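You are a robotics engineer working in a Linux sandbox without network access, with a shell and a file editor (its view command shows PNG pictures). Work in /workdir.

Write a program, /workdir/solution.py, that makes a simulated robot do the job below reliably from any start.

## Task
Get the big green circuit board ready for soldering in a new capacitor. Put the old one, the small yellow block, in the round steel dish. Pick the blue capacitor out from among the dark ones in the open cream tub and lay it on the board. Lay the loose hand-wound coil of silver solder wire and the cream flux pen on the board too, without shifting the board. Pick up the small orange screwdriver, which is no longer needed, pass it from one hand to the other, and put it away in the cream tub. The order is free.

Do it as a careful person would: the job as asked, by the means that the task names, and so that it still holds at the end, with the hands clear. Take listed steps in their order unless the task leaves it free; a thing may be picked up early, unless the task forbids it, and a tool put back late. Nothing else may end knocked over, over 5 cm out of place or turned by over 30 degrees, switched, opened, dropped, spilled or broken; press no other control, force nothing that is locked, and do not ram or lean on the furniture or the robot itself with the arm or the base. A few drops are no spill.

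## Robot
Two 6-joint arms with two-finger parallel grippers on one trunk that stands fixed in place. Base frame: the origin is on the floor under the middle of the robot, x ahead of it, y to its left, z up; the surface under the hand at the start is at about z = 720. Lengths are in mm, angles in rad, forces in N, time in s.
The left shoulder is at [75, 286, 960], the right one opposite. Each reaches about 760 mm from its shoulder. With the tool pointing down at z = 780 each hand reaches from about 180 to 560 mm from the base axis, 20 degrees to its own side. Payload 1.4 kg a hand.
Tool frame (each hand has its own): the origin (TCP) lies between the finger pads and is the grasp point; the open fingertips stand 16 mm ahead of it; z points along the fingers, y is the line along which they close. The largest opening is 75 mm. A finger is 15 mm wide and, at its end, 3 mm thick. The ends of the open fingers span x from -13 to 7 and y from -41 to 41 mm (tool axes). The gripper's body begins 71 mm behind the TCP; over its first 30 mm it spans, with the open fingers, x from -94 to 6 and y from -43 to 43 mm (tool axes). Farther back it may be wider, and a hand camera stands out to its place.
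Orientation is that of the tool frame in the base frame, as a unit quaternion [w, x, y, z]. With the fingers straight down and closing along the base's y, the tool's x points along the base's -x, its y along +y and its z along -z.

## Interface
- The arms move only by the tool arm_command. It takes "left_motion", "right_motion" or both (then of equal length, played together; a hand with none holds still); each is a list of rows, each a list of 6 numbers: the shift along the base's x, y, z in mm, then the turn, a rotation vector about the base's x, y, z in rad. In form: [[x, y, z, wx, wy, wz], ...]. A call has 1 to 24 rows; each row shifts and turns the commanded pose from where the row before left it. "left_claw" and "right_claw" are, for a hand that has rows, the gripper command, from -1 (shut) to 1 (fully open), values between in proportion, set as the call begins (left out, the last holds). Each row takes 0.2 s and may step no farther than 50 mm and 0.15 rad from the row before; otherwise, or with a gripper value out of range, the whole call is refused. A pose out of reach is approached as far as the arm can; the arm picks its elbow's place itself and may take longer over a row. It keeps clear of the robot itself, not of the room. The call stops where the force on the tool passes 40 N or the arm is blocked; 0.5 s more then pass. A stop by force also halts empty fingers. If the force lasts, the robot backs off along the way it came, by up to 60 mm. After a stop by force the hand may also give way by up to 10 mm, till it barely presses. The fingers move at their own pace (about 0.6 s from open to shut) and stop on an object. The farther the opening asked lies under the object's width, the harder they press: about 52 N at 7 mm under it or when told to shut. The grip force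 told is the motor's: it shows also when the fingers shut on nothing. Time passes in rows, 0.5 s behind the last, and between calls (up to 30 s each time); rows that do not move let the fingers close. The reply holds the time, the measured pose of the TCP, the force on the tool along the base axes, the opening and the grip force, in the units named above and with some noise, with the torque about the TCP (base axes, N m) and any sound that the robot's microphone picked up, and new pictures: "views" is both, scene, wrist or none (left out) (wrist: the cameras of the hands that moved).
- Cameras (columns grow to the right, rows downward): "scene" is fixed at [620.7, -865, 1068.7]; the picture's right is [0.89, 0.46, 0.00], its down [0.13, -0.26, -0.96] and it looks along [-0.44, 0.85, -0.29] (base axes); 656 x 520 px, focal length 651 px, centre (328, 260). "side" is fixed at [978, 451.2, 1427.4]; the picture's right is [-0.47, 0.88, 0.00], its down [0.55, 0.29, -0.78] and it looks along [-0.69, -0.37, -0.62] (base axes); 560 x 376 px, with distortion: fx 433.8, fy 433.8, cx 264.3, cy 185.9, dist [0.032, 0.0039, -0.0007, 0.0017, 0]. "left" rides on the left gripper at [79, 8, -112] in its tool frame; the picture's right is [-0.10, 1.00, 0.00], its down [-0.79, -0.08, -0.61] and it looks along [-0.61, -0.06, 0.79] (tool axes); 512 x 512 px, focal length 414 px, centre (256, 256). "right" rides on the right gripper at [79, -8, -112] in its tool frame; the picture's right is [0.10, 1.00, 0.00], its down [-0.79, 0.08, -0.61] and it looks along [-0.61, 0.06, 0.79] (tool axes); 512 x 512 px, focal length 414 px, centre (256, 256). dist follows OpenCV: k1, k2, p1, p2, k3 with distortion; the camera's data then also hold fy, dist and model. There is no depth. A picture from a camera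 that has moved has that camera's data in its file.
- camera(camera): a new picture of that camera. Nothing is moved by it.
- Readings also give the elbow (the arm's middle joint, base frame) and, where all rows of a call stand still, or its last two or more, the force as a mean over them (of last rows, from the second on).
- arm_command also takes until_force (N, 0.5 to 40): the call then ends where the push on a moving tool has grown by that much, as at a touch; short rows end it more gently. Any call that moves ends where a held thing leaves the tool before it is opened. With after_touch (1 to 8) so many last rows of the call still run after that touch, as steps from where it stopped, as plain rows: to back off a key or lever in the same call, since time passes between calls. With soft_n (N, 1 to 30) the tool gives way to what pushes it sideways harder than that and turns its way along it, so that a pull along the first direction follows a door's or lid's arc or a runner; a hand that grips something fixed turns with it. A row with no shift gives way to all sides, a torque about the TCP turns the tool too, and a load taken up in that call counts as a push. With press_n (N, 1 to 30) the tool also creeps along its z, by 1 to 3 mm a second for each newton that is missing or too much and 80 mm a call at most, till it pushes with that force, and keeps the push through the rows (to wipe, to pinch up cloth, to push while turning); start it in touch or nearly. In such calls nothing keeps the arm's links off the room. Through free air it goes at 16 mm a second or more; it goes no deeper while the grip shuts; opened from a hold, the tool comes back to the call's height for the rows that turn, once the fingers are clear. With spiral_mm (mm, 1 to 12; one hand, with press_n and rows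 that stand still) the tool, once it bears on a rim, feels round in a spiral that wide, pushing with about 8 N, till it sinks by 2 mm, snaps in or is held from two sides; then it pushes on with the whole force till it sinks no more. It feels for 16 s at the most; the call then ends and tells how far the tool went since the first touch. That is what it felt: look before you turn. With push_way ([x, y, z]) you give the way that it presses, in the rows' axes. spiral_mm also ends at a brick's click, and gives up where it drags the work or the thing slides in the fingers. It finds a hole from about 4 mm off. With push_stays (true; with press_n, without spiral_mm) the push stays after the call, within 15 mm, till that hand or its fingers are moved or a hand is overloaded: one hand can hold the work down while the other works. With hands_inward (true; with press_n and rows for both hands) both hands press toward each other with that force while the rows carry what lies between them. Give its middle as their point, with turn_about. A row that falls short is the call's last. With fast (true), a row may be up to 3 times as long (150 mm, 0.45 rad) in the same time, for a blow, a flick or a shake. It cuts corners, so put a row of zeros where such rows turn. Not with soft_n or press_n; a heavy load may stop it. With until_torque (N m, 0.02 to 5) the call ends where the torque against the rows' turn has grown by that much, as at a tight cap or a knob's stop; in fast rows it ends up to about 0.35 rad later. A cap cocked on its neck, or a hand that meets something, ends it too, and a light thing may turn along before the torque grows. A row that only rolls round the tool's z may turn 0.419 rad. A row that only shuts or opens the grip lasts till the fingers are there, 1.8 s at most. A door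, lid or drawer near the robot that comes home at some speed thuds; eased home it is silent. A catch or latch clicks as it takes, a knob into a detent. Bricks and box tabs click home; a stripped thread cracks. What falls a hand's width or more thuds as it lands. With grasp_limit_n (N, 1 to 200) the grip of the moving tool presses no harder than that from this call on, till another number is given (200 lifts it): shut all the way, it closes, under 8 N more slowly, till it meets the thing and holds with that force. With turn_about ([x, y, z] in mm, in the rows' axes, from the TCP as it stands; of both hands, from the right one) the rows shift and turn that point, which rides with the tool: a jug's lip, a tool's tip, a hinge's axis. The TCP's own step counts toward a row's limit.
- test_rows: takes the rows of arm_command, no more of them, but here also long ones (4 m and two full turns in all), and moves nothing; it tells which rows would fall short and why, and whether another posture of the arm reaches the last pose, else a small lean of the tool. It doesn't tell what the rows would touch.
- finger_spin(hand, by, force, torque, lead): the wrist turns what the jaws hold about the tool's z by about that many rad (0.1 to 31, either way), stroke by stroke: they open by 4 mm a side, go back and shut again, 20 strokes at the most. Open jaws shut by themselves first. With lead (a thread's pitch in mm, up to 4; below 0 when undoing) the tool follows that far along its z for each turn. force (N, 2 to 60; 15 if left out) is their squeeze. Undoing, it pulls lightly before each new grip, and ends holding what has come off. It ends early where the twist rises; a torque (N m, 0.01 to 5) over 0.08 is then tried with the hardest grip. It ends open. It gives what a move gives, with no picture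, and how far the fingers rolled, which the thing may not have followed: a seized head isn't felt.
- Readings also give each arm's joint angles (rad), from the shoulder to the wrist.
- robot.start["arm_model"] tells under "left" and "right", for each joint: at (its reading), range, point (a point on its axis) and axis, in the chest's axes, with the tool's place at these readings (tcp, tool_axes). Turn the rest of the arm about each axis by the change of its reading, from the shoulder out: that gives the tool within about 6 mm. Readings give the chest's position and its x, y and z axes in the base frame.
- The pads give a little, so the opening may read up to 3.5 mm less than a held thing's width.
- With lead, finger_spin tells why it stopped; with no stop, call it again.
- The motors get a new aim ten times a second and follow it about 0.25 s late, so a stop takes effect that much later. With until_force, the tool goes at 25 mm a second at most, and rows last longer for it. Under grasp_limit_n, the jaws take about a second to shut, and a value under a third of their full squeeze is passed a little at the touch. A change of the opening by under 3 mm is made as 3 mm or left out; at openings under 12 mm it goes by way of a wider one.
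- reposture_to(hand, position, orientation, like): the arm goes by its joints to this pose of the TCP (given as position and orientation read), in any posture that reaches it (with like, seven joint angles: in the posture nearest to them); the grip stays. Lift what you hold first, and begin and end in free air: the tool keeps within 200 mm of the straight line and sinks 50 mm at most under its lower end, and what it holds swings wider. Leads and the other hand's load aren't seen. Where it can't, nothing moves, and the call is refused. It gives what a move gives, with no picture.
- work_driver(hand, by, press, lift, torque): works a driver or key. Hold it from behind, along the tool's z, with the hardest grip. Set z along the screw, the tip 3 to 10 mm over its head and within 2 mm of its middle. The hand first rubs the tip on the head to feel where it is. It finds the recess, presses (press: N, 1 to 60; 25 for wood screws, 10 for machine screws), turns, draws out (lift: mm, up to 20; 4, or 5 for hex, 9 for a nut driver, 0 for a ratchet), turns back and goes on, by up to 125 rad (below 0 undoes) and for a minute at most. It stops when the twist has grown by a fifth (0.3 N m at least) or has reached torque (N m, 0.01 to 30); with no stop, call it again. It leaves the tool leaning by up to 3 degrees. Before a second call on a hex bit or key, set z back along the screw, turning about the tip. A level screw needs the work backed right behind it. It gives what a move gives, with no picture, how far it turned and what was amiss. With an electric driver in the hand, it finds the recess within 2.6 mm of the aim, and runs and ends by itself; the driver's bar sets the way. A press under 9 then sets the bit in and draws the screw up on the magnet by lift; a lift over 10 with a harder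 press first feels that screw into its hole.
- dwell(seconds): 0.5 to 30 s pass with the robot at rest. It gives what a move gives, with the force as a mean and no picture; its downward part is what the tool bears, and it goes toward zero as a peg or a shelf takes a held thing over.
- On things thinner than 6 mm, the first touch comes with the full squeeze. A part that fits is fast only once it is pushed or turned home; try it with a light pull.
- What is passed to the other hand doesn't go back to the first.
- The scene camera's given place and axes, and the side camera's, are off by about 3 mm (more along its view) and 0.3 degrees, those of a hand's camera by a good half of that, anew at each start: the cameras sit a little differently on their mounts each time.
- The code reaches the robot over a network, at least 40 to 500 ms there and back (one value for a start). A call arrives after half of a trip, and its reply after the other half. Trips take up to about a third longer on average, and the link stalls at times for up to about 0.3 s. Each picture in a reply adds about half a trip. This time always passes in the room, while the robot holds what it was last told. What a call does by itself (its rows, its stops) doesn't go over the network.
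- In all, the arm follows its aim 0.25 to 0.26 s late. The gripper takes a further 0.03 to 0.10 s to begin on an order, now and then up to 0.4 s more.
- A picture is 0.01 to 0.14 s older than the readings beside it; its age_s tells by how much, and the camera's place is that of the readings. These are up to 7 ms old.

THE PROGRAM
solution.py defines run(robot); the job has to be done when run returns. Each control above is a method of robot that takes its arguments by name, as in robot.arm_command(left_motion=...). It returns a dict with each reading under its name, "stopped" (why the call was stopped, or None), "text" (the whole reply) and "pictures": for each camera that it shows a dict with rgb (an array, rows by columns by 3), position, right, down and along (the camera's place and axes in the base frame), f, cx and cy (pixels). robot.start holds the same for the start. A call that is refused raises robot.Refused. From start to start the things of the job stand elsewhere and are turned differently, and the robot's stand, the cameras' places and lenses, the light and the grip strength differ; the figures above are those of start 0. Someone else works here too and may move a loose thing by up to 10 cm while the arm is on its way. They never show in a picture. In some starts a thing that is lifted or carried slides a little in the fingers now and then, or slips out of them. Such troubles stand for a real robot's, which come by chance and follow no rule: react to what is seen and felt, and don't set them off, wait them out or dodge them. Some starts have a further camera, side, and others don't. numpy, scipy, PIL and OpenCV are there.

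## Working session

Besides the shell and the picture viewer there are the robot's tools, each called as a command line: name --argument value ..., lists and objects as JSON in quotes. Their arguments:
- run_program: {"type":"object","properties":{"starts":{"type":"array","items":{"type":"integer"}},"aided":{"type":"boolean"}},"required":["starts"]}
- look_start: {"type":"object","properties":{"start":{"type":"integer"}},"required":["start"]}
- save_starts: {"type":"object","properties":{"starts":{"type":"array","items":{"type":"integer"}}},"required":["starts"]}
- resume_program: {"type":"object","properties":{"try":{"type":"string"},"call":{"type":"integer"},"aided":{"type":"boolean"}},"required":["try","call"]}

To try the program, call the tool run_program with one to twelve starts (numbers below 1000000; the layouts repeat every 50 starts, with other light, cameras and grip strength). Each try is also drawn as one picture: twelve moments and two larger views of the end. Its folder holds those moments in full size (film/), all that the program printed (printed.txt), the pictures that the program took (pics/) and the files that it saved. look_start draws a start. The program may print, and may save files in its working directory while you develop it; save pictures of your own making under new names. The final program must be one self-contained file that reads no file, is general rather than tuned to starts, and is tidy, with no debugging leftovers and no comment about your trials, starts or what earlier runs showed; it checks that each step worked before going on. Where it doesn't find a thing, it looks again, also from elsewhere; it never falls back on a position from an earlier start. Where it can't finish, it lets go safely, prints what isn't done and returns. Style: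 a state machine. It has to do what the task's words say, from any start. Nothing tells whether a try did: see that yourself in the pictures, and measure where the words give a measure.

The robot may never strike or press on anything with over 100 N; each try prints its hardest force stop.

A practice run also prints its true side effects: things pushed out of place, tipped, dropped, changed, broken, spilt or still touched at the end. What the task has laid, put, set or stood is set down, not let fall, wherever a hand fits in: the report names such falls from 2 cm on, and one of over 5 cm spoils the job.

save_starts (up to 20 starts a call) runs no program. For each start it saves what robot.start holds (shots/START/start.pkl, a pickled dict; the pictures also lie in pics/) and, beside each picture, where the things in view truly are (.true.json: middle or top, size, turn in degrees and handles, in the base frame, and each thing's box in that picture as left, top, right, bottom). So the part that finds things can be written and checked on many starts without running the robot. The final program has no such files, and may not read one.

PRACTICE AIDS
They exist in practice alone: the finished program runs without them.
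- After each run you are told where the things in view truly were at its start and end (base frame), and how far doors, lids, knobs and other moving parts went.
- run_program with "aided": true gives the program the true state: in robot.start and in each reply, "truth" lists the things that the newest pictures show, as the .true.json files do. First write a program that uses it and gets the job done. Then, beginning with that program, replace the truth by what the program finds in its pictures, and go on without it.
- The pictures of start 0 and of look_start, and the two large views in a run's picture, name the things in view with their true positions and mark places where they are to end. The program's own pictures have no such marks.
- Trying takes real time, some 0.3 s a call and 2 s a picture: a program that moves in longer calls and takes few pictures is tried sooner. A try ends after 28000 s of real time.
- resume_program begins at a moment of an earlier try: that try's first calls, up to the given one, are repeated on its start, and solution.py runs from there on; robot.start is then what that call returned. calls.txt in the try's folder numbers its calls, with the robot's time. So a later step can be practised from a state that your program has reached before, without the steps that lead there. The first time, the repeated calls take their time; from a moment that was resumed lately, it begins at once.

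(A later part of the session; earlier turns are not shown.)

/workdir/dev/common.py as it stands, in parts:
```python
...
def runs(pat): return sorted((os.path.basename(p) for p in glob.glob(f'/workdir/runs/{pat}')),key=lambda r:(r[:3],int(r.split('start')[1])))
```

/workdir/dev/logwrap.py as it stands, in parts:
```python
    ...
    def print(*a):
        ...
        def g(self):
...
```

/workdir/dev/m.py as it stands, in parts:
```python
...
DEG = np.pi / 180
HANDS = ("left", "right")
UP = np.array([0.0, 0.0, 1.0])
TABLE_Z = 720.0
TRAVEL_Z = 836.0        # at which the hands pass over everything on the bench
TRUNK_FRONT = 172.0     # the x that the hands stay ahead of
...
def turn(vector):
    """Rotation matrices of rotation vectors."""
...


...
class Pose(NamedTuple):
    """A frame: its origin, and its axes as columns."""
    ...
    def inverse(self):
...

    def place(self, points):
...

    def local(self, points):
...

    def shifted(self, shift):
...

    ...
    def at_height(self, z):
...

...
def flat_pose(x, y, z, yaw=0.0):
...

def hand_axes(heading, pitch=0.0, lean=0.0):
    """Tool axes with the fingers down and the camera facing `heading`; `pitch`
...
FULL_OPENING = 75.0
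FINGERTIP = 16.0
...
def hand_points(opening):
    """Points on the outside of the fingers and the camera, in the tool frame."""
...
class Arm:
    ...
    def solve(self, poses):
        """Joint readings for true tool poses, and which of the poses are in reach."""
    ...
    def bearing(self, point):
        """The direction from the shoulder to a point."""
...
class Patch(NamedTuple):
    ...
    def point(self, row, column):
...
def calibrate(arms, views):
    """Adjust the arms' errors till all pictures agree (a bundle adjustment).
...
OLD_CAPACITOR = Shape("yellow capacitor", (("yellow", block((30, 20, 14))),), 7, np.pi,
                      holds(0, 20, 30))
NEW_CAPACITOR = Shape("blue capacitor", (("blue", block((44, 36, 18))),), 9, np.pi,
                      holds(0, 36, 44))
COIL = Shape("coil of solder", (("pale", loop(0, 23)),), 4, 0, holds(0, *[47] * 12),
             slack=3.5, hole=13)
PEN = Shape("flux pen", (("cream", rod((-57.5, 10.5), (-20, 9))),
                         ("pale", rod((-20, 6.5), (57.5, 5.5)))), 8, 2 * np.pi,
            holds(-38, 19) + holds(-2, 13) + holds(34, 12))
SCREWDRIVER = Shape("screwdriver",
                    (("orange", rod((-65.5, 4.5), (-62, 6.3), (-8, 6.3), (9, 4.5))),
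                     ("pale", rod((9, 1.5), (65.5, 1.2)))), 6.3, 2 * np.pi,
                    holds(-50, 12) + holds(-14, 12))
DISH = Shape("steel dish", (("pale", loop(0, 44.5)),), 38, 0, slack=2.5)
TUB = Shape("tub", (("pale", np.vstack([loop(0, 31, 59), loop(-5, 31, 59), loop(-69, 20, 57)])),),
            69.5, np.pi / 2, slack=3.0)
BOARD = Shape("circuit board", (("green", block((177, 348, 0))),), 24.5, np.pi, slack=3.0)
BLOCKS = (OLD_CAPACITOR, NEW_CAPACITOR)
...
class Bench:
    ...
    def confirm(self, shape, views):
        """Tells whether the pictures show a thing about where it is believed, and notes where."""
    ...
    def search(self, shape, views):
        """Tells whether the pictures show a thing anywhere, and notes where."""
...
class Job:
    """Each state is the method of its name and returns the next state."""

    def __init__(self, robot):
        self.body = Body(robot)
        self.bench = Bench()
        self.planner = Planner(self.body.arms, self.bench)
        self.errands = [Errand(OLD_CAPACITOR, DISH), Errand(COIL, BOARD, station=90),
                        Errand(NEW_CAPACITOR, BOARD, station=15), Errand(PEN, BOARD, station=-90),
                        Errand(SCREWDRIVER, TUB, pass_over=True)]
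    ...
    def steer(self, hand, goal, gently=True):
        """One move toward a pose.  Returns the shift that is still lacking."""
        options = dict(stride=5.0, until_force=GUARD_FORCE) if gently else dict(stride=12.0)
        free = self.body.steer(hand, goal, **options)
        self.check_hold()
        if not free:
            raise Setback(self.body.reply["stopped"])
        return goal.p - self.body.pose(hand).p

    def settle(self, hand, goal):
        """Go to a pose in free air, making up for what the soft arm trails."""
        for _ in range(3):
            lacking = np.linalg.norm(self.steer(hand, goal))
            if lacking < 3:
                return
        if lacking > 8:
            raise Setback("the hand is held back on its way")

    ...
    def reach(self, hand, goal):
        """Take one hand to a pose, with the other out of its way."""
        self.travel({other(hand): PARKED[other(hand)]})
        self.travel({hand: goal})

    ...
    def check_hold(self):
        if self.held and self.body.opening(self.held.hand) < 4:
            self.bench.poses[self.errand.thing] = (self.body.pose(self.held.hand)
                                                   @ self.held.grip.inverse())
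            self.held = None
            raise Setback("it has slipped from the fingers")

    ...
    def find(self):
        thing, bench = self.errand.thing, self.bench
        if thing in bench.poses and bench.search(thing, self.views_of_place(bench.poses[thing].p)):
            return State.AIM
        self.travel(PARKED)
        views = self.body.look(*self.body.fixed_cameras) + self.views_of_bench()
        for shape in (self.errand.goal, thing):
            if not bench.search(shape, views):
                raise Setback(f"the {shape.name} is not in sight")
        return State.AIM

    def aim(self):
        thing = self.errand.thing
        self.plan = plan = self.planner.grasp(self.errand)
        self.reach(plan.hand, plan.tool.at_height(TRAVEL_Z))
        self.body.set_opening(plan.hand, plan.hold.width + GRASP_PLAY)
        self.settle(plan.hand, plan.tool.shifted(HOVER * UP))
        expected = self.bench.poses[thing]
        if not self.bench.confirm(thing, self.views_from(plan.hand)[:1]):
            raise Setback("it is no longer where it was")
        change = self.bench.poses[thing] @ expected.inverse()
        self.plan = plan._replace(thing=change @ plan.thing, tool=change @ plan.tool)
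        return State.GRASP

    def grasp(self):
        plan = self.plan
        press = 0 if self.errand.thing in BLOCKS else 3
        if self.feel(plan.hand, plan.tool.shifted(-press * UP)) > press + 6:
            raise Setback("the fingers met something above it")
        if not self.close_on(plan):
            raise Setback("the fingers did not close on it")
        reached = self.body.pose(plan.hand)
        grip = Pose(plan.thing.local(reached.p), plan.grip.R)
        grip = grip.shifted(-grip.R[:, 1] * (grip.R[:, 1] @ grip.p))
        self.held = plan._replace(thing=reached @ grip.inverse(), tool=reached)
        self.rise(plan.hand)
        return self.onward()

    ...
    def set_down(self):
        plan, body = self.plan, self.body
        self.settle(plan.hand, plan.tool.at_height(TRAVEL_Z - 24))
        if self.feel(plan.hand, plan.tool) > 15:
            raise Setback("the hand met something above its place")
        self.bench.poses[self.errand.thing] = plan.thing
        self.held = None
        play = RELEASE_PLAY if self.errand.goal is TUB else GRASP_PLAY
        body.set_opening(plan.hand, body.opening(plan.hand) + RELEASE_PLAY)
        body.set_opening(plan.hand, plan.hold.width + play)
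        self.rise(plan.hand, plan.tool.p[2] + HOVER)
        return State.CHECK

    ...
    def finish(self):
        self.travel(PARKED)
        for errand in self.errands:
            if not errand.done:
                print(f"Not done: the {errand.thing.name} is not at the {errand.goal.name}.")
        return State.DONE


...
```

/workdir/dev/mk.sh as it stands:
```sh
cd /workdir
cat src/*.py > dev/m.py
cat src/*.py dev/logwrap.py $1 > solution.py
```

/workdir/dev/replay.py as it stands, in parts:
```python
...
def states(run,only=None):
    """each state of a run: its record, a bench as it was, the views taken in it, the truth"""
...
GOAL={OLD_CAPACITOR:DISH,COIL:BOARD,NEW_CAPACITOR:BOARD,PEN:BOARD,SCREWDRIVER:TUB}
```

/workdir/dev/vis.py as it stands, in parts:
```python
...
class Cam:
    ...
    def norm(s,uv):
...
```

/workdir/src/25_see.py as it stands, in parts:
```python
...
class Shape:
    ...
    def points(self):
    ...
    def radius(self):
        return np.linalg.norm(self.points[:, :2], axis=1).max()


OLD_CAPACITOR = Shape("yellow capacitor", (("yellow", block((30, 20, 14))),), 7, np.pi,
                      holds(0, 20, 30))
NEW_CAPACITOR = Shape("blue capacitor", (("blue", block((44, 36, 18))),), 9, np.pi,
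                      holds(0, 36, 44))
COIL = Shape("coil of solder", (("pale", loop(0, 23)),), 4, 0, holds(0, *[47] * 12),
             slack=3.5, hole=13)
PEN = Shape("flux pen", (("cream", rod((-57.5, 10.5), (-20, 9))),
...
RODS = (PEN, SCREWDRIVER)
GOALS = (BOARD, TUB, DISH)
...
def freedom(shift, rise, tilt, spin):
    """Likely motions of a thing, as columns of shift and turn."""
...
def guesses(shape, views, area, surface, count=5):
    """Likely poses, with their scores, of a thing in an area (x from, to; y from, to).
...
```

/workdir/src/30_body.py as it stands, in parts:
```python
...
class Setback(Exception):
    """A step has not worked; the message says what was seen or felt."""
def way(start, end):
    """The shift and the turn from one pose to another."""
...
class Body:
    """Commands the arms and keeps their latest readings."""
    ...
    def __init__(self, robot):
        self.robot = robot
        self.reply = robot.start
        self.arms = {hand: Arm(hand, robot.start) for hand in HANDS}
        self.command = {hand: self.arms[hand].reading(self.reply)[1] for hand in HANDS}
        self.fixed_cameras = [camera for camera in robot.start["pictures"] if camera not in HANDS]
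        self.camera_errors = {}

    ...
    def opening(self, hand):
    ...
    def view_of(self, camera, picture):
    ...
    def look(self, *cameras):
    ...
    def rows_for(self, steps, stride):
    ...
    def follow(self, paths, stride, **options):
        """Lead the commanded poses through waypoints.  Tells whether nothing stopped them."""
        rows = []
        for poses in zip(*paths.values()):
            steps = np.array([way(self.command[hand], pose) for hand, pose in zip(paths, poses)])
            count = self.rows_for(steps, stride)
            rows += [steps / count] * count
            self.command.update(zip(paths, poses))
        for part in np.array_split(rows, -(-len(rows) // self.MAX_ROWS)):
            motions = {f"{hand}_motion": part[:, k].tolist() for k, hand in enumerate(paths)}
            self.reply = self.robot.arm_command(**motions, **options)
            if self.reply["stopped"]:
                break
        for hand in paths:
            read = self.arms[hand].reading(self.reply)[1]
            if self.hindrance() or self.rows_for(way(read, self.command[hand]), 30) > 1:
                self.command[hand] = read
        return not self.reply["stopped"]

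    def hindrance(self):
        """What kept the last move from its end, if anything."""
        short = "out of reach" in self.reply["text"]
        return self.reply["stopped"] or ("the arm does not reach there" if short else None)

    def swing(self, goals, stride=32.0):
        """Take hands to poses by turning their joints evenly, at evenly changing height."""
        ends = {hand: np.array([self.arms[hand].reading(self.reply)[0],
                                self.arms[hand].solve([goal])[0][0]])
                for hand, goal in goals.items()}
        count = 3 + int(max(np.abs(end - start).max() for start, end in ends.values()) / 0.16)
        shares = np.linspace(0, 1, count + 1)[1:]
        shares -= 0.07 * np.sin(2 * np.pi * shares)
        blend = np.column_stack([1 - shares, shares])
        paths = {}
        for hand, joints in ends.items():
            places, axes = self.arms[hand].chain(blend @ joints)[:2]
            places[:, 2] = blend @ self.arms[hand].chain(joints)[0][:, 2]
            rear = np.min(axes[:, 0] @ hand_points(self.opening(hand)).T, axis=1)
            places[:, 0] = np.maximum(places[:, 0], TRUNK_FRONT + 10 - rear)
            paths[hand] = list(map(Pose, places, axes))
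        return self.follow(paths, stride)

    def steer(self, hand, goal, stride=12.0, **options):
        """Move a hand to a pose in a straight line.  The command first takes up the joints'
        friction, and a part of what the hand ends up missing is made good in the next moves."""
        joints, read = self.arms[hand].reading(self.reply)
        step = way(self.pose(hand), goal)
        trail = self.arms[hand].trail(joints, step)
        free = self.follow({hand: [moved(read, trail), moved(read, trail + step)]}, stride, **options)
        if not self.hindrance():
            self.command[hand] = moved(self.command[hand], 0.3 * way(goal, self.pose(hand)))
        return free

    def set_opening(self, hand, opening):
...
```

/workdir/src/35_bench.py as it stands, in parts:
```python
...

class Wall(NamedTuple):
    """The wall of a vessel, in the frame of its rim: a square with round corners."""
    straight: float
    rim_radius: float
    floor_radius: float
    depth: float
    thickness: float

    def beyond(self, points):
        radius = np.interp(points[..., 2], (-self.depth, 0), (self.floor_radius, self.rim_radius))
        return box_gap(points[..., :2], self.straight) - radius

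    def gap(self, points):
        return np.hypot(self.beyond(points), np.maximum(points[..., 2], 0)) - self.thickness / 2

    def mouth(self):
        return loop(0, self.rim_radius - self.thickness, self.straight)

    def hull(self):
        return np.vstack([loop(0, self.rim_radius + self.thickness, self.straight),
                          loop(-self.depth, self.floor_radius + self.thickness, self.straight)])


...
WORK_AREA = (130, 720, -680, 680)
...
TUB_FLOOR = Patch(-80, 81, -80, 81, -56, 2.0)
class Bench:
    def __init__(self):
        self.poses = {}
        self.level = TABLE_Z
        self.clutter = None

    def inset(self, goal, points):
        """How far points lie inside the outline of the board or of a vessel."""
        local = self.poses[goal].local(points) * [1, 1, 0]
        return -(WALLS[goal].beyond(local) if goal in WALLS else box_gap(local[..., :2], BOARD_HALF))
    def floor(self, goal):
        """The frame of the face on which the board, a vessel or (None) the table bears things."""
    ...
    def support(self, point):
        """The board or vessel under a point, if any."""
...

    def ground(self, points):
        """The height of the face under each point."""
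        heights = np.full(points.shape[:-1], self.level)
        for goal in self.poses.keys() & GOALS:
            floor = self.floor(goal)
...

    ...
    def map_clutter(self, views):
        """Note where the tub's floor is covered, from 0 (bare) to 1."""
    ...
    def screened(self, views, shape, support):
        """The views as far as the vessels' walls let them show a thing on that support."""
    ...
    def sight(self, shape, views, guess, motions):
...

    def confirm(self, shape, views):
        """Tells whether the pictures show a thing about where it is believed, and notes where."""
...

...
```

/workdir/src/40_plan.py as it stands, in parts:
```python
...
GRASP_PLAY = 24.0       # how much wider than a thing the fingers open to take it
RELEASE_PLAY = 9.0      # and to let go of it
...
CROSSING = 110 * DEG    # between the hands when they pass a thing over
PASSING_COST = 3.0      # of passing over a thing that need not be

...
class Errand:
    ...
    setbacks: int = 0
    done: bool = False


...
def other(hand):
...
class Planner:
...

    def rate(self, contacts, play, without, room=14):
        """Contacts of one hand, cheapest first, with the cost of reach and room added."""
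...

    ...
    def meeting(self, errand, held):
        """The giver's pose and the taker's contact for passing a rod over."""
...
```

View /workdir/dev/a.png

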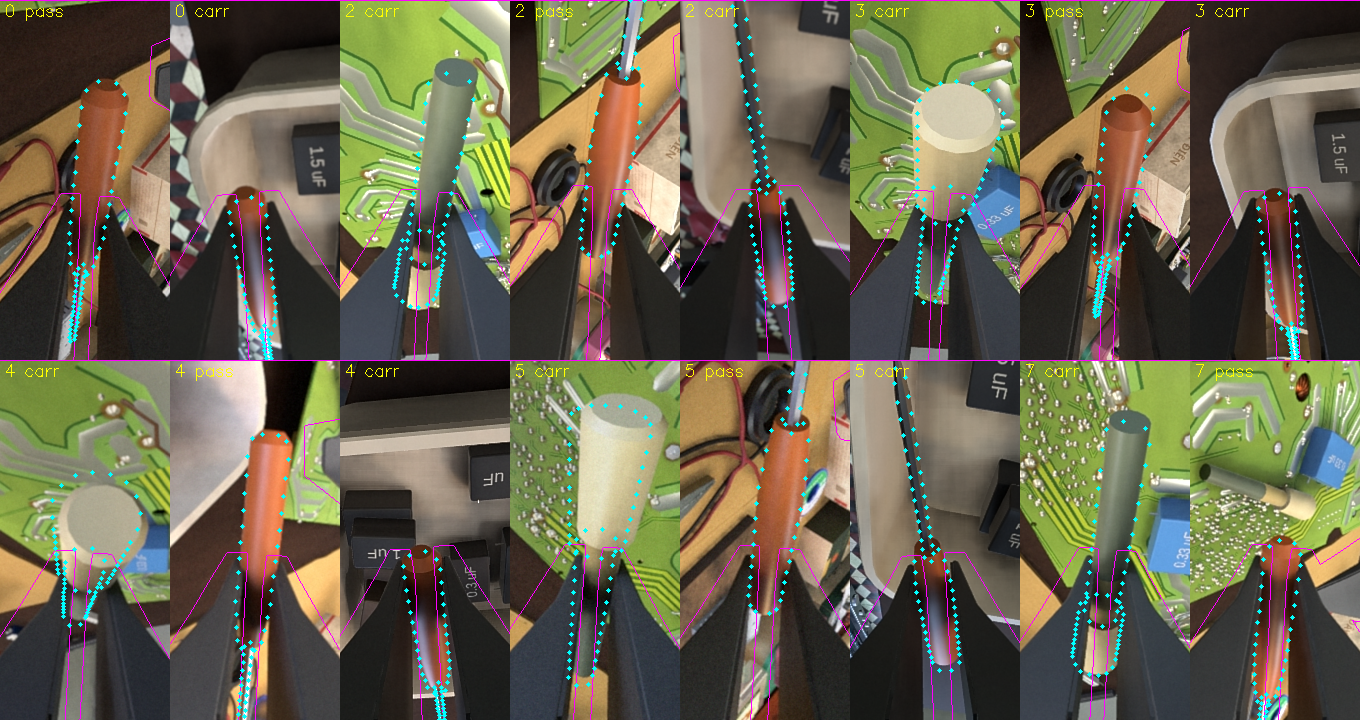

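```bash
cd /workdir; cat > src/50_job.py <<'E'
# --------------------------------------------------------------------------
# The job, as a state machine
# --------------------------------------------------------------------------

def hand_pose(hand, x, outward, z, heading, pitch):
    """A pose whose y and heading (degrees) count toward the hand's own side."""
    side = 1 if hand == "left" else -1
    return Pose(np.array([x, side * outward, z], float),
                hand_axes(side * heading * DEG, pitch * DEG))


# Pairs of stops from which the hand cameras see the whole bench, the wrists turned many ways.
SURVEY = (((330, 130, 950, -80, 0), (280, 420, 960, 20, 0)),
          ((430, 60, 930, -30, 12), (300, 480, 960, -65, 0)),
          ((280, 250, 960, 0, 0), (430, 400, 930, -10, 5)),
          ((290, 220, 960, 75, 0), (270, 260, 960, 85, 0)),
          ((450, 330, 930, 10, 5), (470, 170, 930, -10, 10)),
          ((480, 400, 880, -30, 20), (400, 20, 930, -55, 18)),
          ((380, 450, 930, -70, 0), (330, 170, 950, -80, 0)))
PARKED = {hand: hand_pose(hand, 280, 500, 940, 0, 0) for hand in HANDS}

HOVER = 45.0            # from how far the hand makes its last approach
TAKING_OPENING = 42.0
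GUARD_FORCE = 20.0
MIN_SIGHTINGS = 60      # of shared spots, for an arm's errors to count as known
MAX_SURVEYS = 3
MAX_SETBACKS = 7


class State(enum.Enum):
    SURVEY = enum.auto()
    CHOOSE = enum.auto()
    FIND = enum.auto()
    AIM = enum.auto()
    GRASP = enum.auto()
    LIFT = enum.auto()
    PASS_OVER = enum.auto()
    CARRY = enum.auto()
    SET_DOWN = enum.auto()
    CHECK = enum.auto()
    RECOVER = enum.auto()
    PUT_BACK = enum.auto()
    REVIEW = enum.auto()
    FINISH = enum.auto()
    DONE = enum.auto()


class Job:
    """Each state is the method of its name and returns the next state."""

    def __init__(self, robot):
        self.body = Body(robot)
        self.bench = Bench()
        self.planner = Planner(self.body.arms, self.bench)
        self.errands = [Errand(OLD_CAPACITOR, DISH), Errand(COIL, BOARD, station=85),
                        Errand(NEW_CAPACITOR, BOARD, station=10), Errand(PEN, BOARD, station=-80),
                        Errand(SCREWDRIVER, TUB, pass_over=True)]
        self.errand = None
        self.plan = None        # the contact that is to be made next
        self.held = None        # the contact by which a hand holds the thing
        self.way_back = None    # the hand that is on its last approach, and where that began
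        self.surveys = 0
        self.setbacks = 0       # outside any errand

    def run(self):
        state = State.SURVEY
        while state is not State.DONE:
            try:
                state = getattr(self, state.name.lower())()
            except (Setback, self.body.robot.Refused) as setback:
                print(f"{self.errand.thing.name if self.errand else 'bench'}: {setback}")
                (self.errand or self).setbacks += 1
                state = State.DONE if state is State.FINISH else State.RECOVER

    # Motions

    def check_move(self):
        if self.held and self.body.opening(self.held.hand) < self.held.hold.width / 3:
            self.bench.poses[self.errand.thing] = (self.body.pose(self.held.hand)
                                                   @ self.held.grip.inverse())
            self.held = None
            raise Setback("it has slipped from the fingers")
        if self.body.reply["stopped"]:
            raise Setback(self.body.reply["stopped"])

    def steer(self, hand, goal, gently=True):
        """One move toward a pose.  Returns the shift that is still lacking."""
        self.body.steer(hand, goal, **(dict(stride=5.0, until_force=GUARD_FORCE) if gently else {}))
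        self.check_move()
        return goal.p - self.body.pose(hand).p

    def settle(self, hand, goal):
        """Go to a pose in free air, from which an approach is to begin."""
        for tolerance in (5, 7, 10):
            if np.linalg.norm(self.steer(hand, goal)) < tolerance:
                self.way_back = hand, goal
                return
        raise Setback("the hand is held back on its way")

    def feel(self, hand, goal, ahead=-UP):
        """Approach a pose in steps, till something is in the way.  Returns the way that is left."""
        for left in (26, 11, 0):
            short = self.steer(hand, goal.shifted(-left * ahead)) @ ahead
            if short > 8:
                return left + short
        return short if short < 3 else self.steer(hand, goal) @ ahead

    def rise(self, hand):
        """Go straight up to where the hand is free, in short steps while among things."""
        start = self.body.pose(hand)
        for step in (14, 22, 36, 60, 60):
            height = self.body.pose(hand).p[2]
            if height < TRAVEL_Z - 8:
                self.steer(hand, start.at_height(min(height + step, TRAVEL_Z)), gently=False)

    def travel(self, goals):
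        self.way_back = None
        for hand in goals:
            self.rise(hand)
        goals = {hand: goal for hand, goal in goals.items()
                 if self.body.rows_for(way(self.body.pose(hand), goal), 20) > 1}
        if goals:
            self.body.swing(goals)
            self.check_move()

    def reach(self, hand, goal):
        """Take one hand to a pose, with the other out of its way."""
        self.travel({other(hand): PARKED[other(hand)]})
        self.travel({hand: goal})

    def close_on(self, contact):
        """Shut the fingers.  Tells whether they stopped on something of about the right width."""
        self.body.set_opening(contact.hand, 0)
        width = contact.hold.width
        return width / 2 < self.body.opening(contact.hand) < width + GRASP_PLAY / 2

    def let_go(self):
        held, self.held, self.way_back = self.held, None, None
        self.bench.poses[self.errand.thing] = self.body.pose(held.hand) @ held.grip.inverse()
        self.body.set_opening(held.hand, self.body.opening(held.hand) + RELEASE_PLAY)

    # Looking

    def views_of_bench(self):
        """Pictures of the whole bench; the hands swap their stops from one time to the next."""
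        hands, views = HANDS[::-1] if self.surveys % 2 else HANDS, []
        self.surveys += 1
        for stops in SURVEY:
            self.travel({hand: hand_pose(hand, *stop) for hand, stop in zip(hands, stops)})
            views += self.body.look(*HANDS)
        return views

    def views_of_place(self, point):
        """Pictures from three sides of a place, taken as they are asked for."""
        hand = self.held.hand if self.held else "left" if point[1] > 0 else "right"
        if not self.held:
            self.rise(hand)
            self.body.set_opening(hand, FULL_OPENING)
        for lookout in self.planner.lookouts(hand, point):
            self.reach(hand, lookout)
            yield from self.body.look(hand)

    def locate(self, shape):
        """Look for a thing around where it last was, and then over the whole bench."""
        bench = self.bench
        near = list(self.views_of_place(bench.poses[shape].p)) if shape in bench.poses else []
        if not (near and bench.search(shape, near)):
            self.travel(PARKED)
            if not bench.search(shape, near + self.views_of_bench()):
                raise Setback(f"the {shape.name} is not in sight")

    def seen_in_place(self, errand, views):
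        return self.bench.confirm(errand.thing, views) and self.bench.bears(errand.goal, errand.thing)

    # States

    def survey(self):
        body, bench = self.body, self.bench
        views = bench.first_views or [body.view_of(*item) for item in body.reply["pictures"].items()]
        bench.first_views = views
        views += self.views_of_bench()
        sightings = calibrate(list(body.arms.values()), views)
        all_found = bench.take_stock()
        settled = all_found and min(sightings) >= MIN_SIGHTINGS
        return State.CHOOSE if settled or self.surveys >= MAX_SURVEYS else State.SURVEY

    def choose(self):
        self.errand = next((errand for errand in self.errands
                            if not errand.done and errand.setbacks < MAX_SETBACKS), None)
        if self.errand is None:
            return State.REVIEW
        known = {self.errand.thing, self.errand.goal} <= self.bench.poses.keys()
        return State.AIM if known and not self.errand.setbacks else State.FIND

    def find(self):
        errand = self.errand
        if errand.goal not in self.bench.poses or errand.laid:
            self.locate(errand.goal)
        self.locate(errand.thing)
        errand.done = errand.laid and self.bench.bears(errand.goal, errand.thing)
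        return State.CHOOSE if errand.done else State.AIM

    def aim(self):
        thing = self.errand.thing
        self.plan = plan = self.planner.grasp(self.errand)
        self.reach(plan.hand, plan.tool.at_height(TRAVEL_Z))
        self.body.set_opening(plan.hand, plan.hold.width + GRASP_PLAY)
        self.settle(plan.hand, plan.tool.shifted(HOVER * UP))
        expected, self.plan = self.bench.poses[thing], None
        if not self.bench.confirm(thing, self.body.look(plan.hand)):
            raise Setback("it is no longer where it was")
        change = self.bench.poses[thing] @ expected.inverse()
        if self.body.rows_for(way(plan.tool, change @ plan.tool), 12) > 1:
            raise Setback("it has shifted")
        self.plan = plan._replace(thing=change @ plan.thing, tool=change @ plan.tool)
        return State.GRASP

    def grasp(self):
        plan = self.plan
        press = 0 if self.errand.thing in BLOCKS else 2
        if self.feel(plan.hand, plan.tool.shifted(-press * UP)) > press + 6:
            raise Setback("the fingers met something above it")
        if not self.close_on(plan):
            raise Setback("the fingers did not close on it")
        reached = self.body.pose(plan.hand)
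        grip = Pose(plan.thing.local(reached.p), plan.grip.R)
        grip = grip.shifted(-grip.R[:, 1] * (grip.R[:, 1] @ grip.p))
        self.held = plan._replace(thing=reached @ grip.inverse(), tool=reached)
        self.plan = self.way_back = None
        self.errand.laid = False
        return State.LIFT

    def lift(self):
        self.rise(self.held.hand)
        return State.PASS_OVER if self.held.passing else State.CARRY

    def pass_over(self):
        body, giver = self.body, self.held.hand
        offer, taking = self.planner.meeting(self.errand, self.held)
        self.reach(giver, offer)
        self.settle(giver, offer)
        body.look(giver)
        change = body.pose(giver) @ offer.inverse()
        self.plan = taking = taking._replace(thing=change @ taking.thing, tool=change @ taking.tool)
        ahead = taking.tool.R[:, 2]
        body.set_opening(taking.hand, TAKING_OPENING)
        self.travel({taking.hand: taking.tool.shifted(-2 * HOVER * ahead)})
        self.settle(taking.hand, taking.tool.shifted(-1.5 * HOVER * ahead))
        if self.feel(taking.hand, taking.tool, ahead) > 6 or not self.close_on(taking):
            raise Setback("the other hand did not get hold of it")
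        self.check_move()
        self.held, self.plan, self.way_back = taking, None, None
        body.set_opening(giver, TAKING_OPENING)
        self.steer(giver, offer.shifted(-2 * HOVER * offer.R[:, 2]), gently=False)
        self.errand.taker = taking.hand
        return State.CARRY

    def carry(self):
        goal = self.errand.goal
        self.plan = self.planner.set_down(self.errand, self.held)
        self.reach(self.plan.hand, self.plan.tool.at_height(TRAVEL_Z))
        if not self.bench.stands(goal, self.body.look(self.plan.hand, *self.body.fixed_cameras)):
            self.locate(goal)
            self.plan = self.planner.set_down(self.errand, self.held)
            self.reach(self.plan.hand, self.plan.tool.at_height(TRAVEL_Z))
        return State.SET_DOWN

    def set_down(self):
        plan = self.plan
        self.settle(plan.hand, plan.tool.at_height(TRAVEL_Z - 24))
        if self.feel(plan.hand, plan.tool) > 15:
            raise Setback("the hand met something above its place")
        self.let_go()
        self.errand.laid = True
        return State.CHECK

    def check(self):
        hand, self.plan = self.plan.hand, None
        self.rise(hand)
        self.body.set_opening(hand, FULL_OPENING)
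        if not self.seen_in_place(self.errand, self.body.look(hand)):
            raise Setback("it is not seen where it was laid")
        self.errand.done = True
        return State.CHOOSE

    def recover(self):
        """Get clear of the step that failed and decide where to go on."""
        plan, way_back, self.plan, self.way_back = self.plan, self.way_back, None, None
        if plan:
            self.planner.shunned.append(plan.tool)
        if way_back:
            hand, pose = way_back
            if plan and not (self.held and self.held.hand == hand):
                self.body.set_opening(hand, plan.hold.width + GRASP_PLAY)
            self.body.steer(hand, pose)
        if self.held:
            return State.LIFT if self.errand.setbacks < MAX_SETBACKS else State.PUT_BACK
        if self.setbacks >= MAX_SETBACKS:
            return State.FINISH
        return State.CHOOSE if self.bench.poses else State.SURVEY

    def put_back(self):
        """Lay down a thing that cannot be brought to its place: on bare table, else right below."""
        hand = self.held.hand
        rest = self.body.pose(hand).at_height(self.bench.level + FINGERTIP)
        if self.errand.setbacks < MAX_SETBACKS + 2:
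            self.plan = self.planner.set_down(Errand(self.errand.thing, None), self.held)
            rest = self.plan.tool
            self.reach(hand, rest.at_height(TRAVEL_Z))
        self.body.steer(hand, rest, stride=5.0, until_force=GUARD_FORCE / 2)
        self.let_go()
        return State.CHOOSE

    def review(self):
        """Look once more at everything that counts as done."""
        for errand in self.errands:
            if errand.done and not any(self.seen_in_place(errand, [view]) for view
                                       in self.views_of_place(self.bench.poses[errand.thing].p)):
                self.errand, errand.done = errand, False
                raise Setback("it is no longer seen in its place")
        return State.FINISH

    def finish(self):
        for errand in self.errands:
            if not errand.done:
                print(f"Not done: the {errand.thing.name} is not at the {errand.goal.name}.")
        self.travel(PARKED)
        return State.DONE


def run(robot):
    Job(robot).run()
E
python - <<'E'
p='src/30_body.py'; s=open(p).read()
s=s.replace('''through waypoints.  Tells whether nothing stopped them."""''','''through waypoints, till something stops them."""''')
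s=s.replace('''                self.command[hand] = read
        return not self.reply["stopped"]
''','''                self.command[hand] = read
''')
s=s.replace('''    def hindrance(self):
        """What kept the last move from its end, if anything."""
        short = "out of reach" in self.reply["text"]
        return self.reply["stopped"] or ("the arm does not reach there" if short else None)
''','''    def hindered(self):
        return self.reply["stopped"] or "out of reach" in self.reply["text"]
''').replace('self.hindrance()','self.hindered()')
s=s.replace("return self.follow(paths, stride)","self.follow(paths, stride)").replace("free = self.follow(","self.follow(").replace("        return free\n","")
open(p,'w').write(s)

p='src/40_plan.py'; s=open(p).read()
s=s.replace('''    def rate(self''','''    def lookouts(self, hand, point):
        """Poses from which a hand's camera sees a place, from up to three sides."""
        arm, poses = self.arms[hand], []
        for side in (0, -50, 50):
            heading = arm.bearing(point) + side * DEG
            options = [Pose(flat_pose(*point[:2], LOOKOUT_Z, heading).place([-back, 0, 0]),
                            hand_axes(heading, pitch * DEG))
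                       for back, pitch in ((0, 15), (-25, 5), (-60, -5), (35, 25), (85, 35))]
            clear = [pose.place(hand_points(FULL_OPENING))[:, 0].min() > TRUNK_FRONT
                     for pose in options]
            poses += list(itertools.compress(options, arm.solve(options)[1] & clear))[:1]
        return poses

    def rate(self''')
s=s.replace('''PASSING_COST =''','''LOOKOUT_Z = 880.0
PASSING_COST =''')
s=s.replace('''    done: bool = False
''','''    laid: bool = False      # set down by the hand, as opposed to fallen
    done: bool = False      # and seen there
''')
open(p,'w').write(s)
E
```

```text
(no output)
```

```bash
cd /workdir; python - <<'E'
p='src/35_bench.py'; s=open(p).read()
s=s.replace('''        self.clutter = None

''','''        self.clutter = None
        self.first_views = []   # of the bench before anything was moved
        self.first_poses = {}

''',1)
s=s.replace('''    def ground(self''','''    def bears(self, goal, thing):
        pose = self.poses[thing]
        return self.support(pose.p) is goal and self.inset(goal, pose.place(thing.points)).min() > -15

    def ground(self''')
a=s.index('    def confirm(self')
s=s[:a]+'''    def stands(self, goal, views):
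        """Tells whether the pictures agree that the board or a vessel has kept its place."""
        sighting = self.sight(goal, views, self.poses[goal], freedom(6, 1, 0, 0.05))
        return sighting.agreement > 0.3 and np.linalg.norm(sighting.pose.p - self.poses[goal].p) < 10

    def confirm(self, shape, views):
        """Tells whether the pictures show a thing near where it is believed, and notes where."""
        pose = self.poses[shape]
        others = guesses(shape, self.screened(views, shape, self.support(pose.p)),
                         area_around(pose.p, shape.radius + 40),
                         lambda _: pose.p[2] - shape.height, count=1)
        sighting = max((self.sight(shape, views, guess, freedom(6, 1, 0, 0.15))
                        for guess in [pose] + [guess for guess, _ in others]),
                       key=lambda sighting: sighting.agreement * sighting.amount)
        seen = sighting.agreement > 0.4 and sighting.amount > 0.25
        if seen:
            self.poses[shape] = shape.turned_like(sighting.pose, pose)
        return seen

    def candidates(self, shape, views):
        if shape in GOALS:
            yield from guesses(shape, views, WORK_AREA, lambda _: self.level)
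            return
        yield from guesses(shape, self.screened(views, shape, None), WORK_AREA, self.ground)
        for vessel, heap in ((DISH, 0), (TUB, 0), (TUB, 20)):
            if vessel in self.poses:
                middle = self.floor(vessel).p
                yield from guesses(shape, self.screened(views, shape, vessel),
                                   area_around(middle, vessel.radius),
                                   lambda _: middle[2] + heap, count=1)

    def is_look_alike(self, shape, sighting):
        """Tells whether the same was already there while the thing itself lay elsewhere."""
        if (shape not in self.first_poses
                or np.linalg.norm(sighting.pose.p - self.first_poses[shape].p) < shape.radius):
            return False
        before = self.sight(shape, self.first_views, sighting.pose, freedom(4, 4, 0, 0.1))
        return before.agreement > 0.75 * sighting.agreement and before.amount > 0.8

    def search(self, shape, views):
        """Tells whether the pictures show a thing anywhere, and notes where."""
        found = []
        for guess, score in self.candidates(shape, views):
            rise = 15 if shape not in GOALS and self.support(guess.p) is TUB else 4
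            motions = freedom(20, rise, 0.1 * (shape in (BOARD, DISH)), 0.5)
            sighting = self.sight(shape, views, guess, motions)
            if sighting.agreement > 0.4 and sighting.amount > 0.6:
                found.append((score * sighting.agreement, sighting, motions))
        for _, sighting, motions in sorted(found, key=lambda entry: -entry[0]):
            if not self.is_look_alike(shape, sighting):
                self.poses[shape] = self.sight(shape, views, sighting.pose, motions).pose
                return True
        return False

    def take_stock(self):
        """Find everything in the first pictures.  Tells whether nothing is missing."""
        self.poses, self.first_poses = {}, {}
        found = [self.search(shape, self.first_views) for shape in GOALS + BLOCKS + RODS + (COIL,)]
        self.first_poses = dict(self.poses)
        self.level = np.median([pose.p[2] - shape.height for shape, pose in self.poses.items()
                                if shape in (TUB, BOARD, OLD_CAPACITOR) + RODS] or [TABLE_Z])
        if TUB in self.poses:
            self.map_clutter(self.first_views)
        return all(found)


'''
s=s.replace('''class Wall(''','''def area_around(point, reach):
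    return np.repeat(point[:2], 2) + reach * np.array([-1, 1, -1, 1])


class Wall(''')
s=s.replace("self.clutter = None","self.clutter = np.zeros(TUB_FLOOR.points().shape[:2])")
open(p,'w').write(s)
p='src/25_see.py'; s=open(p).read()
s=s.replace('''        return np.linalg.norm(self.points[:, :2], axis=1).max()
''','''        return np.linalg.norm(self.points[:, :2], axis=1).max()

    def turned_like(self, pose, model):
        """Of the poses in which the thing looks the same, the one nearest to the model."""
        angle = model.yaw - pose.yaw
        if self.symmetry:
            angle = self.symmetry * round(angle / self.symmetry)
        return Pose(pose.p, pose.R @ turn(angle * UP))
''')
open(p,'w').write(s)
E
sh dev/mk.sh; cd dev; cat > t_f.py <<'E'
from replay import *
for run in runs(sys.argv[1]):
    out=[]
    for S in states(run,('carry',)):
        if S.views:
            B=S.bench; g=GOAL[S.thing]; s=B.sight(g,S.views[:1+len(S.body.fixed_cameras)],B.poses[g],freedom(6,1,0,.05))
            out.append('%s %.2f %.1f d%d'%(g.name[:3],s.agreement,s.amount,np.linalg.norm(s.pose.p-B.poses[g].p)))
    print(run[9:],len(S.body.fixed_cameras),' | '.join(out))
E
python t_f.py '010*'
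```

```text
0 2 ste 0.95 2.6 d1 | cir 0.77 1.6 d2 | cir 0.86 1.4 d1 | tub 0.41 1.1 d0
2 2 ste 0.91 2.2 d1 | cir 0.72 1.7 d0 | cir 0.76 1.3 d0 | cir 0.80 1.8 d0 | tub 0.58 1.4 d2
3 2 ste 0.90 2.1 d0 | cir 0.81 1.9 d1 | cir 0.88 1.6 d2 | cir 0.81 1.8 d1 | cir 0.84 1.7 d1 | tub 0.62 1.2 d1 | tub 0.57 1.2 d2
4 2 ste 0.81 1.4 d1 | cir 0.68 1.1 d1 | cir 0.70 1.4 d1 | cir 0.68 1.6 d3 | cir 0.65 1.5 d4 | cir 0.60 1.4 d4 | cir 0.64 1.4 d4 | tub 0.43 0.9 d4
5 2 ste 0.95 2.4 d2 | ste 0.94 2.3 d2 | cir 0.80 1.5 d1 | cir 0.75 1.4 d7 | cir 0.68 1.4 d4 | tub 0.75 1.5 d3
7 2 ste 0.94 2.3 d0 | cir 0.65 1.5 d3 | cir 0.80 1.7 d0 | cir 0.87 1.8 d1 | cir 0.85 1.7 d0 | tub 0.79 1.6 d2 | tub 0.77 1.5 d2
8 2 ste 0.98 2.4 d2 | cir 0.74 1.8 d1 | cir 0.83 1.8 d1 | tub 0.47 0.8 d3
9 2 ste 0.96 2.5 d1 | ste 0.96 2.4 d2 | cir 0.80 2.0 d0 | cir 0.76 1.6 d2 | cir 0.83 1.8 d4 | cir 0.82 1.8 d4 | cir 0.81 1.8 d4 | cir 0.81 1.8 d5 | tub 0.66 1.4 d1
```

run_program --starts '[50,58,13,31]' --aided true

```text
start 50: the program ran to its end; ended at 369 s after 191 calls; force stops 0; side effects: none; picture: runs/012_start50/film.png
truly, at the start (base frame, mm): yellow film capacitor middle [381.0, -271.0, 727.0], turned -2.0 degrees; steel dish middle [497.0, -177.0, 745.0], turned 11.0 degrees; blue film capacitor middle [305.0, -71.0, 752.0], turned -138.0 degrees; green circuit board middle [289.0, 226.0, 731.0], turned 172.0 degrees; hand coil of solder middle [489.0, 421.0, 728.0], turned 95.0 degrees; flux pen middle [205.0, -319.0, 728.0], turned 99.0 degrees; orange screwdriver middle [342.0, -389.0, 726.0], turned 18.0 degrees; open parts tub middle [275.0, -102.0, 755.0], turned -178.0 degrees; brown four microfarad capacitor middle [313.0, -151.0, 755.0], turned -106.0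 degrees; black one microfarad capacitor middle [263.0, -152.0, 752.0], turned -96.0 degrees; brown five microfarad capacitor middle [304.0, -149.0, 734.0], turned -98.0 degrees; black two microfarad capacitor middle [259.0, -155.0, 733.0], turned -93.0 degrees; black point-three microfarad capacitor middle [306.0, -102.0, 732.0], turned -176.0 degrees; black wire offcut middle [473.0, -214.0, 726.0]; black eight microfarad capacitor middle [299.0, -61.0, 733.0], turned -178.0 degrees; black one-point-five microfarad capacitor middle [236.0, -84.0, 730.0], turned -88.0 degrees
truly, at the end (base frame, mm): yellow film capacitor middle [494.0, -179.0, 735.0], turned 47.0 degrees; steel dish middle [497.0, -177.0, 744.0], turned 11.0 degrees; blue film capacitor middle [291.0, 238.0, 755.0], turned 82.0 degrees; green circuit board middle [289.0, 226.0, 731.0], turned 172.0 degrees; hand coil of solder middle [323.0, 334.0, 742.0], turned 30.0 degrees; flux pen middle [280.0, 144.0, 761.0], turned 67.0 degrees; orange screwdriver middle [217.0, -97.0, 729.0], turned -93.0 degrees; open parts tub middle [274.0, -102.0, 755.0], turned -179.0 degrees; forty-seven ohm resistor middle [500.0, 543.0, 725.0], turned -82.0 degrees; green nine-volt battery middle [570.0, 548.0, 728.0], turned -100.0 degrees; copper wire coil middle [596.0, 386.0, 775.0], turned -72.0 degrees; board brush middle [559.0, 615.0, 728.0], turned 2.0 degrees; rusty flat file middle [565.0, -394.0, 726.0], turned 164.0 degrees; grey cable hank middle [598.0, 364.0, 749.0], turned -73.0 degrees; grey wire coil middle [602.0, 338.0, 775.0], turned -63.0 degrees; red screwdriver middle [663.0, -368.0, 736.0], turned -6.0 degrees
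truly, parts that move: long-nose pliers handle turns from 0 (shut) to 32 (open) degrees: -0 at the start, -0 to -0 on the way, -0 at the end; solder pump button slides from 0 (shut) to 3 (open) mm: -0 at the start, -0 to -0 on the way, -0 at the end; wire strippers handle turns from 0 (shut) to 32 (open) degrees: -0 at the start, -0 to -0 on the way, -0 at the end
[]

start 58: the program ran to its end; ended at 727 s after 352 calls; force stops 0; side effects: solder loop was dropped, not set down; hand coil of solder was let fall 19 cm into its place; picture: runs/012_start58/film.png
truly, at the start (base frame, mm): yellow film capacitor middle [425.0, -160.0, 727.0], turned 83.0 degrees; steel dish middle [509.0, -136.0, 744.0], turned -23.0 degrees; blue film capacitor middle [266.0, -22.0, 752.0], turned -71.0 degrees; green circuit board middle [302.0, 402.0, 731.0], turned -6.0 degrees; hand coil of solder middle [488.0, 383.0, 728.0], turned -54.0 degrees; flux pen middle [239.0, -225.0, 728.0], turned -155.0 degrees; orange screwdriver middle [275.0, -311.0, 726.0], turned -175.0 degrees; open parts tub middle [283.0, -62.0, 755.0], turned -111.0 degrees; black one microfarad capacitor middle [324.0, -93.0, 752.0], turned -29.0 degrees; brown four microfarad capacitor middle [343.0, -46.0, 755.0], turned -39.0 degrees; black two microfarad capacitor middle [326.0, -97.0, 733.0], turned -26.0 degrees; brown five microfarad capacitor middle [337.0, -54.0, 734.0], turned -31.0 degrees; black one-point-five microfarad capacitor middle [251.0, -91.0, 730.0], turned -21.0 degrees; black point-three microfarad capacitor middle [295.0, -34.0, 732.0], turned -109.0 degrees; black eight microfarad capacitor middle [254.0, -24.0, 733.0], turned -111.0 degrees;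 black wire offcut middle [473.0, -164.0, 726.0]
truly, at the end (base frame, mm): yellow film capacitor middle [511.0, -135.0, 735.0], turned 0.0 degrees; steel dish middle [509.0, -136.0, 744.0], turned -23.0 degrees; blue film capacitor middle [297.0, 424.0, 757.0], turned -73.0 degrees; green circuit board middle [302.0, 402.0, 731.0], turned -6.0 degrees; hand coil of solder middle [554.0, 322.0, 728.0], turned -97.0 degrees; flux pen middle [300.0, 323.0, 749.0], turned -132.0 degrees; orange screwdriver middle [301.0, -65.0, 729.0], turned 62.0 degrees; open parts tub middle [284.0, -61.0, 755.0], turned -111.0 degrees; forty-seven ohm resistor middle [500.0, 593.0, 725.0], turned -82.0 degrees; rusty flat file middle [565.0, -344.0, 726.0], turned 164.0 degrees; copper wire coil middle [617.0, 441.0, 775.0], turned -70.0 degrees; grey wire offcut middle [616.0, -451.0, 725.0]; red screwdriver middle [663.0, -318.0, 736.0], turned -6.0 degrees; board brush middle [559.0, 665.0, 728.0], turned 2.0 degrees; grey wire coil middle [625.0, 394.0, 775.0], turned -61.0 degrees; grey cable hank middle [620.0, 419.0, 749.0], turned -71.0 degrees
truly, parts that move: long-nose pliers handle turns from 0 (shut) to 32 (open) degrees: -0 at the start, -0 to -0 on the way, -0 at the end; wire strippers handle turns from 0 (shut) to 32 (open) degrees: -0 at the start, -0 to -0 on the way, -0 at the end; solder pump button slides from 0 (shut) to 3 (open) mm: -0 at the start, -0 to -0 on the way, -0 at the end
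['coil of solder: the fingers did not close on it', 'coil of solder: the fingers met something above it', 'coil of solder: the fingers met something above it', 'coil of solder: the fingers did not close on it', 'coil of solder: the fingers did not close on it', 'coil of solder: the coil of solder is not in sight', 'coil of solder: the fingers met something above it', 'flux pen: no hand can take it and bring it to its place']

start 13: the program ran to its end; ended at 649 s after 314 calls; force stops 0; side effects: none; picture: runs/012_start13/film.png
truly, at the start (base frame, mm): yellow film capacitor middle [357.0, -259.0, 727.0], turned -141.0 degrees; steel dish middle [501.0, -238.0, 744.0], turned 64.0 degrees; blue film capacitor middle [307.0, -154.0, 752.0], turned 129.0 degrees; green circuit board middle [324.0, 355.0, 731.0], turned -175.0 degrees; hand coil of solder middle [482.0, 334.0, 728.0], turned -86.0 degrees; flux pen middle [248.0, -304.0, 728.0], turned -34.0 degrees; orange screwdriver middle [330.0, -420.0, 726.0], turned -122.0 degrees; open parts tub middle [278.0, -122.0, 755.0], turned 89.0 degrees; black eight microfarad capacitor middle [318.0, -148.0, 733.0], turned 89.0 degrees; brown four microfarad capacitor middle [227.0, -157.0, 755.0], turned 161.0 degrees; black point-three microfarad capacitor middle [277.0, -153.0, 732.0], turned 91.0 degrees; black one microfarad capacitor middle [229.0, -107.0, 752.0], turned 171.0 degrees; black one-point-five microfarad capacitor middle [298.0, -84.0, 730.0], turned 179.0 degrees; brown five microfarad capacitor middle [230.0, -148.0, 734.0], turned 169.0 degrees; black wire offcut middle [473.0, -214.0, 726.0]; black two microfarad capacitor middle [226.0, -104.0, 733.0],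 turned 174.0 degrees
truly, at the end (base frame, mm): yellow film capacitor middle [504.0, -239.0, 735.0], turned 177.0 degrees; steel dish middle [501.0, -238.0, 744.0], turned 64.0 degrees; blue film capacitor middle [321.0, 373.0, 755.0], turned -95.0 degrees; green circuit board middle [324.0, 355.0, 731.0], turned -175.0 degrees; hand coil of solder middle [473.0, 331.0, 728.0], turned -78.0 degrees; flux pen middle [334.0, 271.0, 761.0], turned -96.0 degrees; orange screwdriver middle [275.0, -62.0, 729.0], turned 9.0 degrees; open parts tub middle [278.0, -122.0, 755.0], turned 89.0 degrees; forty-seven ohm resistor middle [500.0, 543.0, 725.0], turned -82.0 degrees; rusty flat file middle [565.0, -394.0, 726.0], turned 164.0 degrees; board brush middle [559.0, 615.0, 728.0], turned 2.0 degrees; red screwdriver middle [663.0, -368.0, 736.0], turned -6.0 degrees; brown four microfarad capacitor middle [227.0, -157.0, 755.0], turned 161.0 degrees; grey wire coil middle [602.0, 338.0, 775.0], turned -63.0 degrees; grey cable hank middle [598.0, 364.0, 749.0], turned -73.0 degrees; grey wire offcut middle [616.0, -501.0, 725.0]
truly, parts that move: long-nose pliers handle turns from 0 (shut) to 32 (open) degrees: -0 at the start, -0 to -0 on the way, -0 at the end; solder pump button slides from 0 (shut) to 3 (open) mm: -0 at the start, -0 to -0 on the way, -0 at the end; wire strippers handle turns from 0 (shut) to 32 (open) degrees: -0 at the start, -0 to -0 on the way, -0 at the end; crocodile clip jaw turns from 0 (shut) to 24 (open) degrees: -0 at the start, -0 to -0 on the way, -0 at the end; solder pump plunger slides from 0 (shut) to 32 (open) mm: -0 at the start, -0 to -0 on the way, -0 at the end
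['coil of solder: the fingers did not close on it', 'coil of solder: the fingers did not close on it', 'coil of solder: the fingers did not close on it', 'coil of solder: the fingers did not close on it', 'coil of solder: the fingers did not close on it', 'coil of solder: the fingers did not close on it', 'coil of solder: the fingers did not close on it', 'Not done: the coil of solder is not at the circuit board.']

start 31: the program ran to its end; ended at 602 s after 265 calls; force stops 0; side effects: none; picture: runs/012_start31/film.png
truly, at the start (base frame, mm): yellow film capacitor middle [425.0, -323.0, 727.0], turned -73.0 degrees; steel dish middle [551.0, -248.0, 744.0], turned 65.0 degrees; blue film capacitor middle [341.0, -50.0, 752.0], turned -123.0 degrees; green circuit board middle [356.0, 295.0, 731.0], turned 166.0 degrees; hand coil of solder middle [561.0, 259.0, 728.0], turned -87.0 degrees; flux pen middle [286.0, -267.0, 728.0], turned 161.0 degrees; orange screwdriver middle [453.0, -493.0, 726.0], turned 89.0 degrees; open parts tub middle [319.0, -88.0, 755.0], turned -164.0 degrees; black eight microfarad capacitor middle [332.0, -42.0, 733.0], turned -163.0 degrees; black one microfarad capacitor middle [320.0, -139.0, 752.0], turned -81.0 degrees; brown four microfarad capacitor middle [368.0, -126.0, 755.0], turned -91.0 degrees; black point-three microfarad capacitor middle [349.0, -80.0, 732.0], turned -161.0 degrees; black one-point-five microfarad capacitor middle [277.0, -80.0, 730.0], turned -73.0 degrees; black two microfarad capacitor middle [317.0, -143.0, 733.0], turned -78.0 degrees; brown five microfarad capacitor middle [358.0, -126.0, 734.0], turned -83.0 degrees; red test probe middle [530.0, -26.0,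 731.0], turned -74.0 degrees
truly, at the end (base frame, mm): yellow film capacitor middle [548.0, -248.0, 735.0], turned -28.0 degrees; steel dish middle [551.0, -248.0, 744.0], turned 65.0 degrees; blue film capacitor middle [359.0, 304.0, 755.0], turned 66.0 degrees; green circuit board middle [356.0, 295.0, 731.0], turned 166.0 degrees; hand coil of solder middle [362.0, 370.0, 746.0], turned -149.0 degrees; flux pen middle [347.0, 208.0, 760.0], turned -129.0 degrees; orange screwdriver middle [266.0, -99.0, 729.0], turned 111.0 degrees; open parts tub middle [321.0, -87.0, 755.0], turned -163.0 degrees; forty-seven ohm resistor middle [550.0, 493.0, 725.0], turned -82.0 degrees; rusty flat file middle [615.0, -444.0, 726.0], turned 164.0 degrees; black wire offcut middle [523.0, -264.0, 726.0]; green nine-volt battery middle [620.0, 498.0, 728.0], turned -100.0 degrees; red screwdriver middle [713.0, -418.0, 736.0], turned -6.0 degrees; black one microfarad capacitor middle [321.0, -139.0, 752.0], turned -81.0 degrees; black two microfarad capacitor middle [319.0, -143.0, 733.0], turned -78.0 degrees; brown four microfarad capacitor middle [369.0, -125.0, 755.0], turned -91.0 degrees
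truly, parts that move: long-nose pliers handle turns from 0 (shut) to 32 (open) degrees: -0 at the start, -0 to -0 on the way, -0 at the end; solder pump button slides from 0 (shut) to 3 (open) mm: -0 at the start, -0 to -0 on the way, -0 at the end
['blue capacitor: it has shifted', 'screwdriver: it is not seen where it was laid']
```

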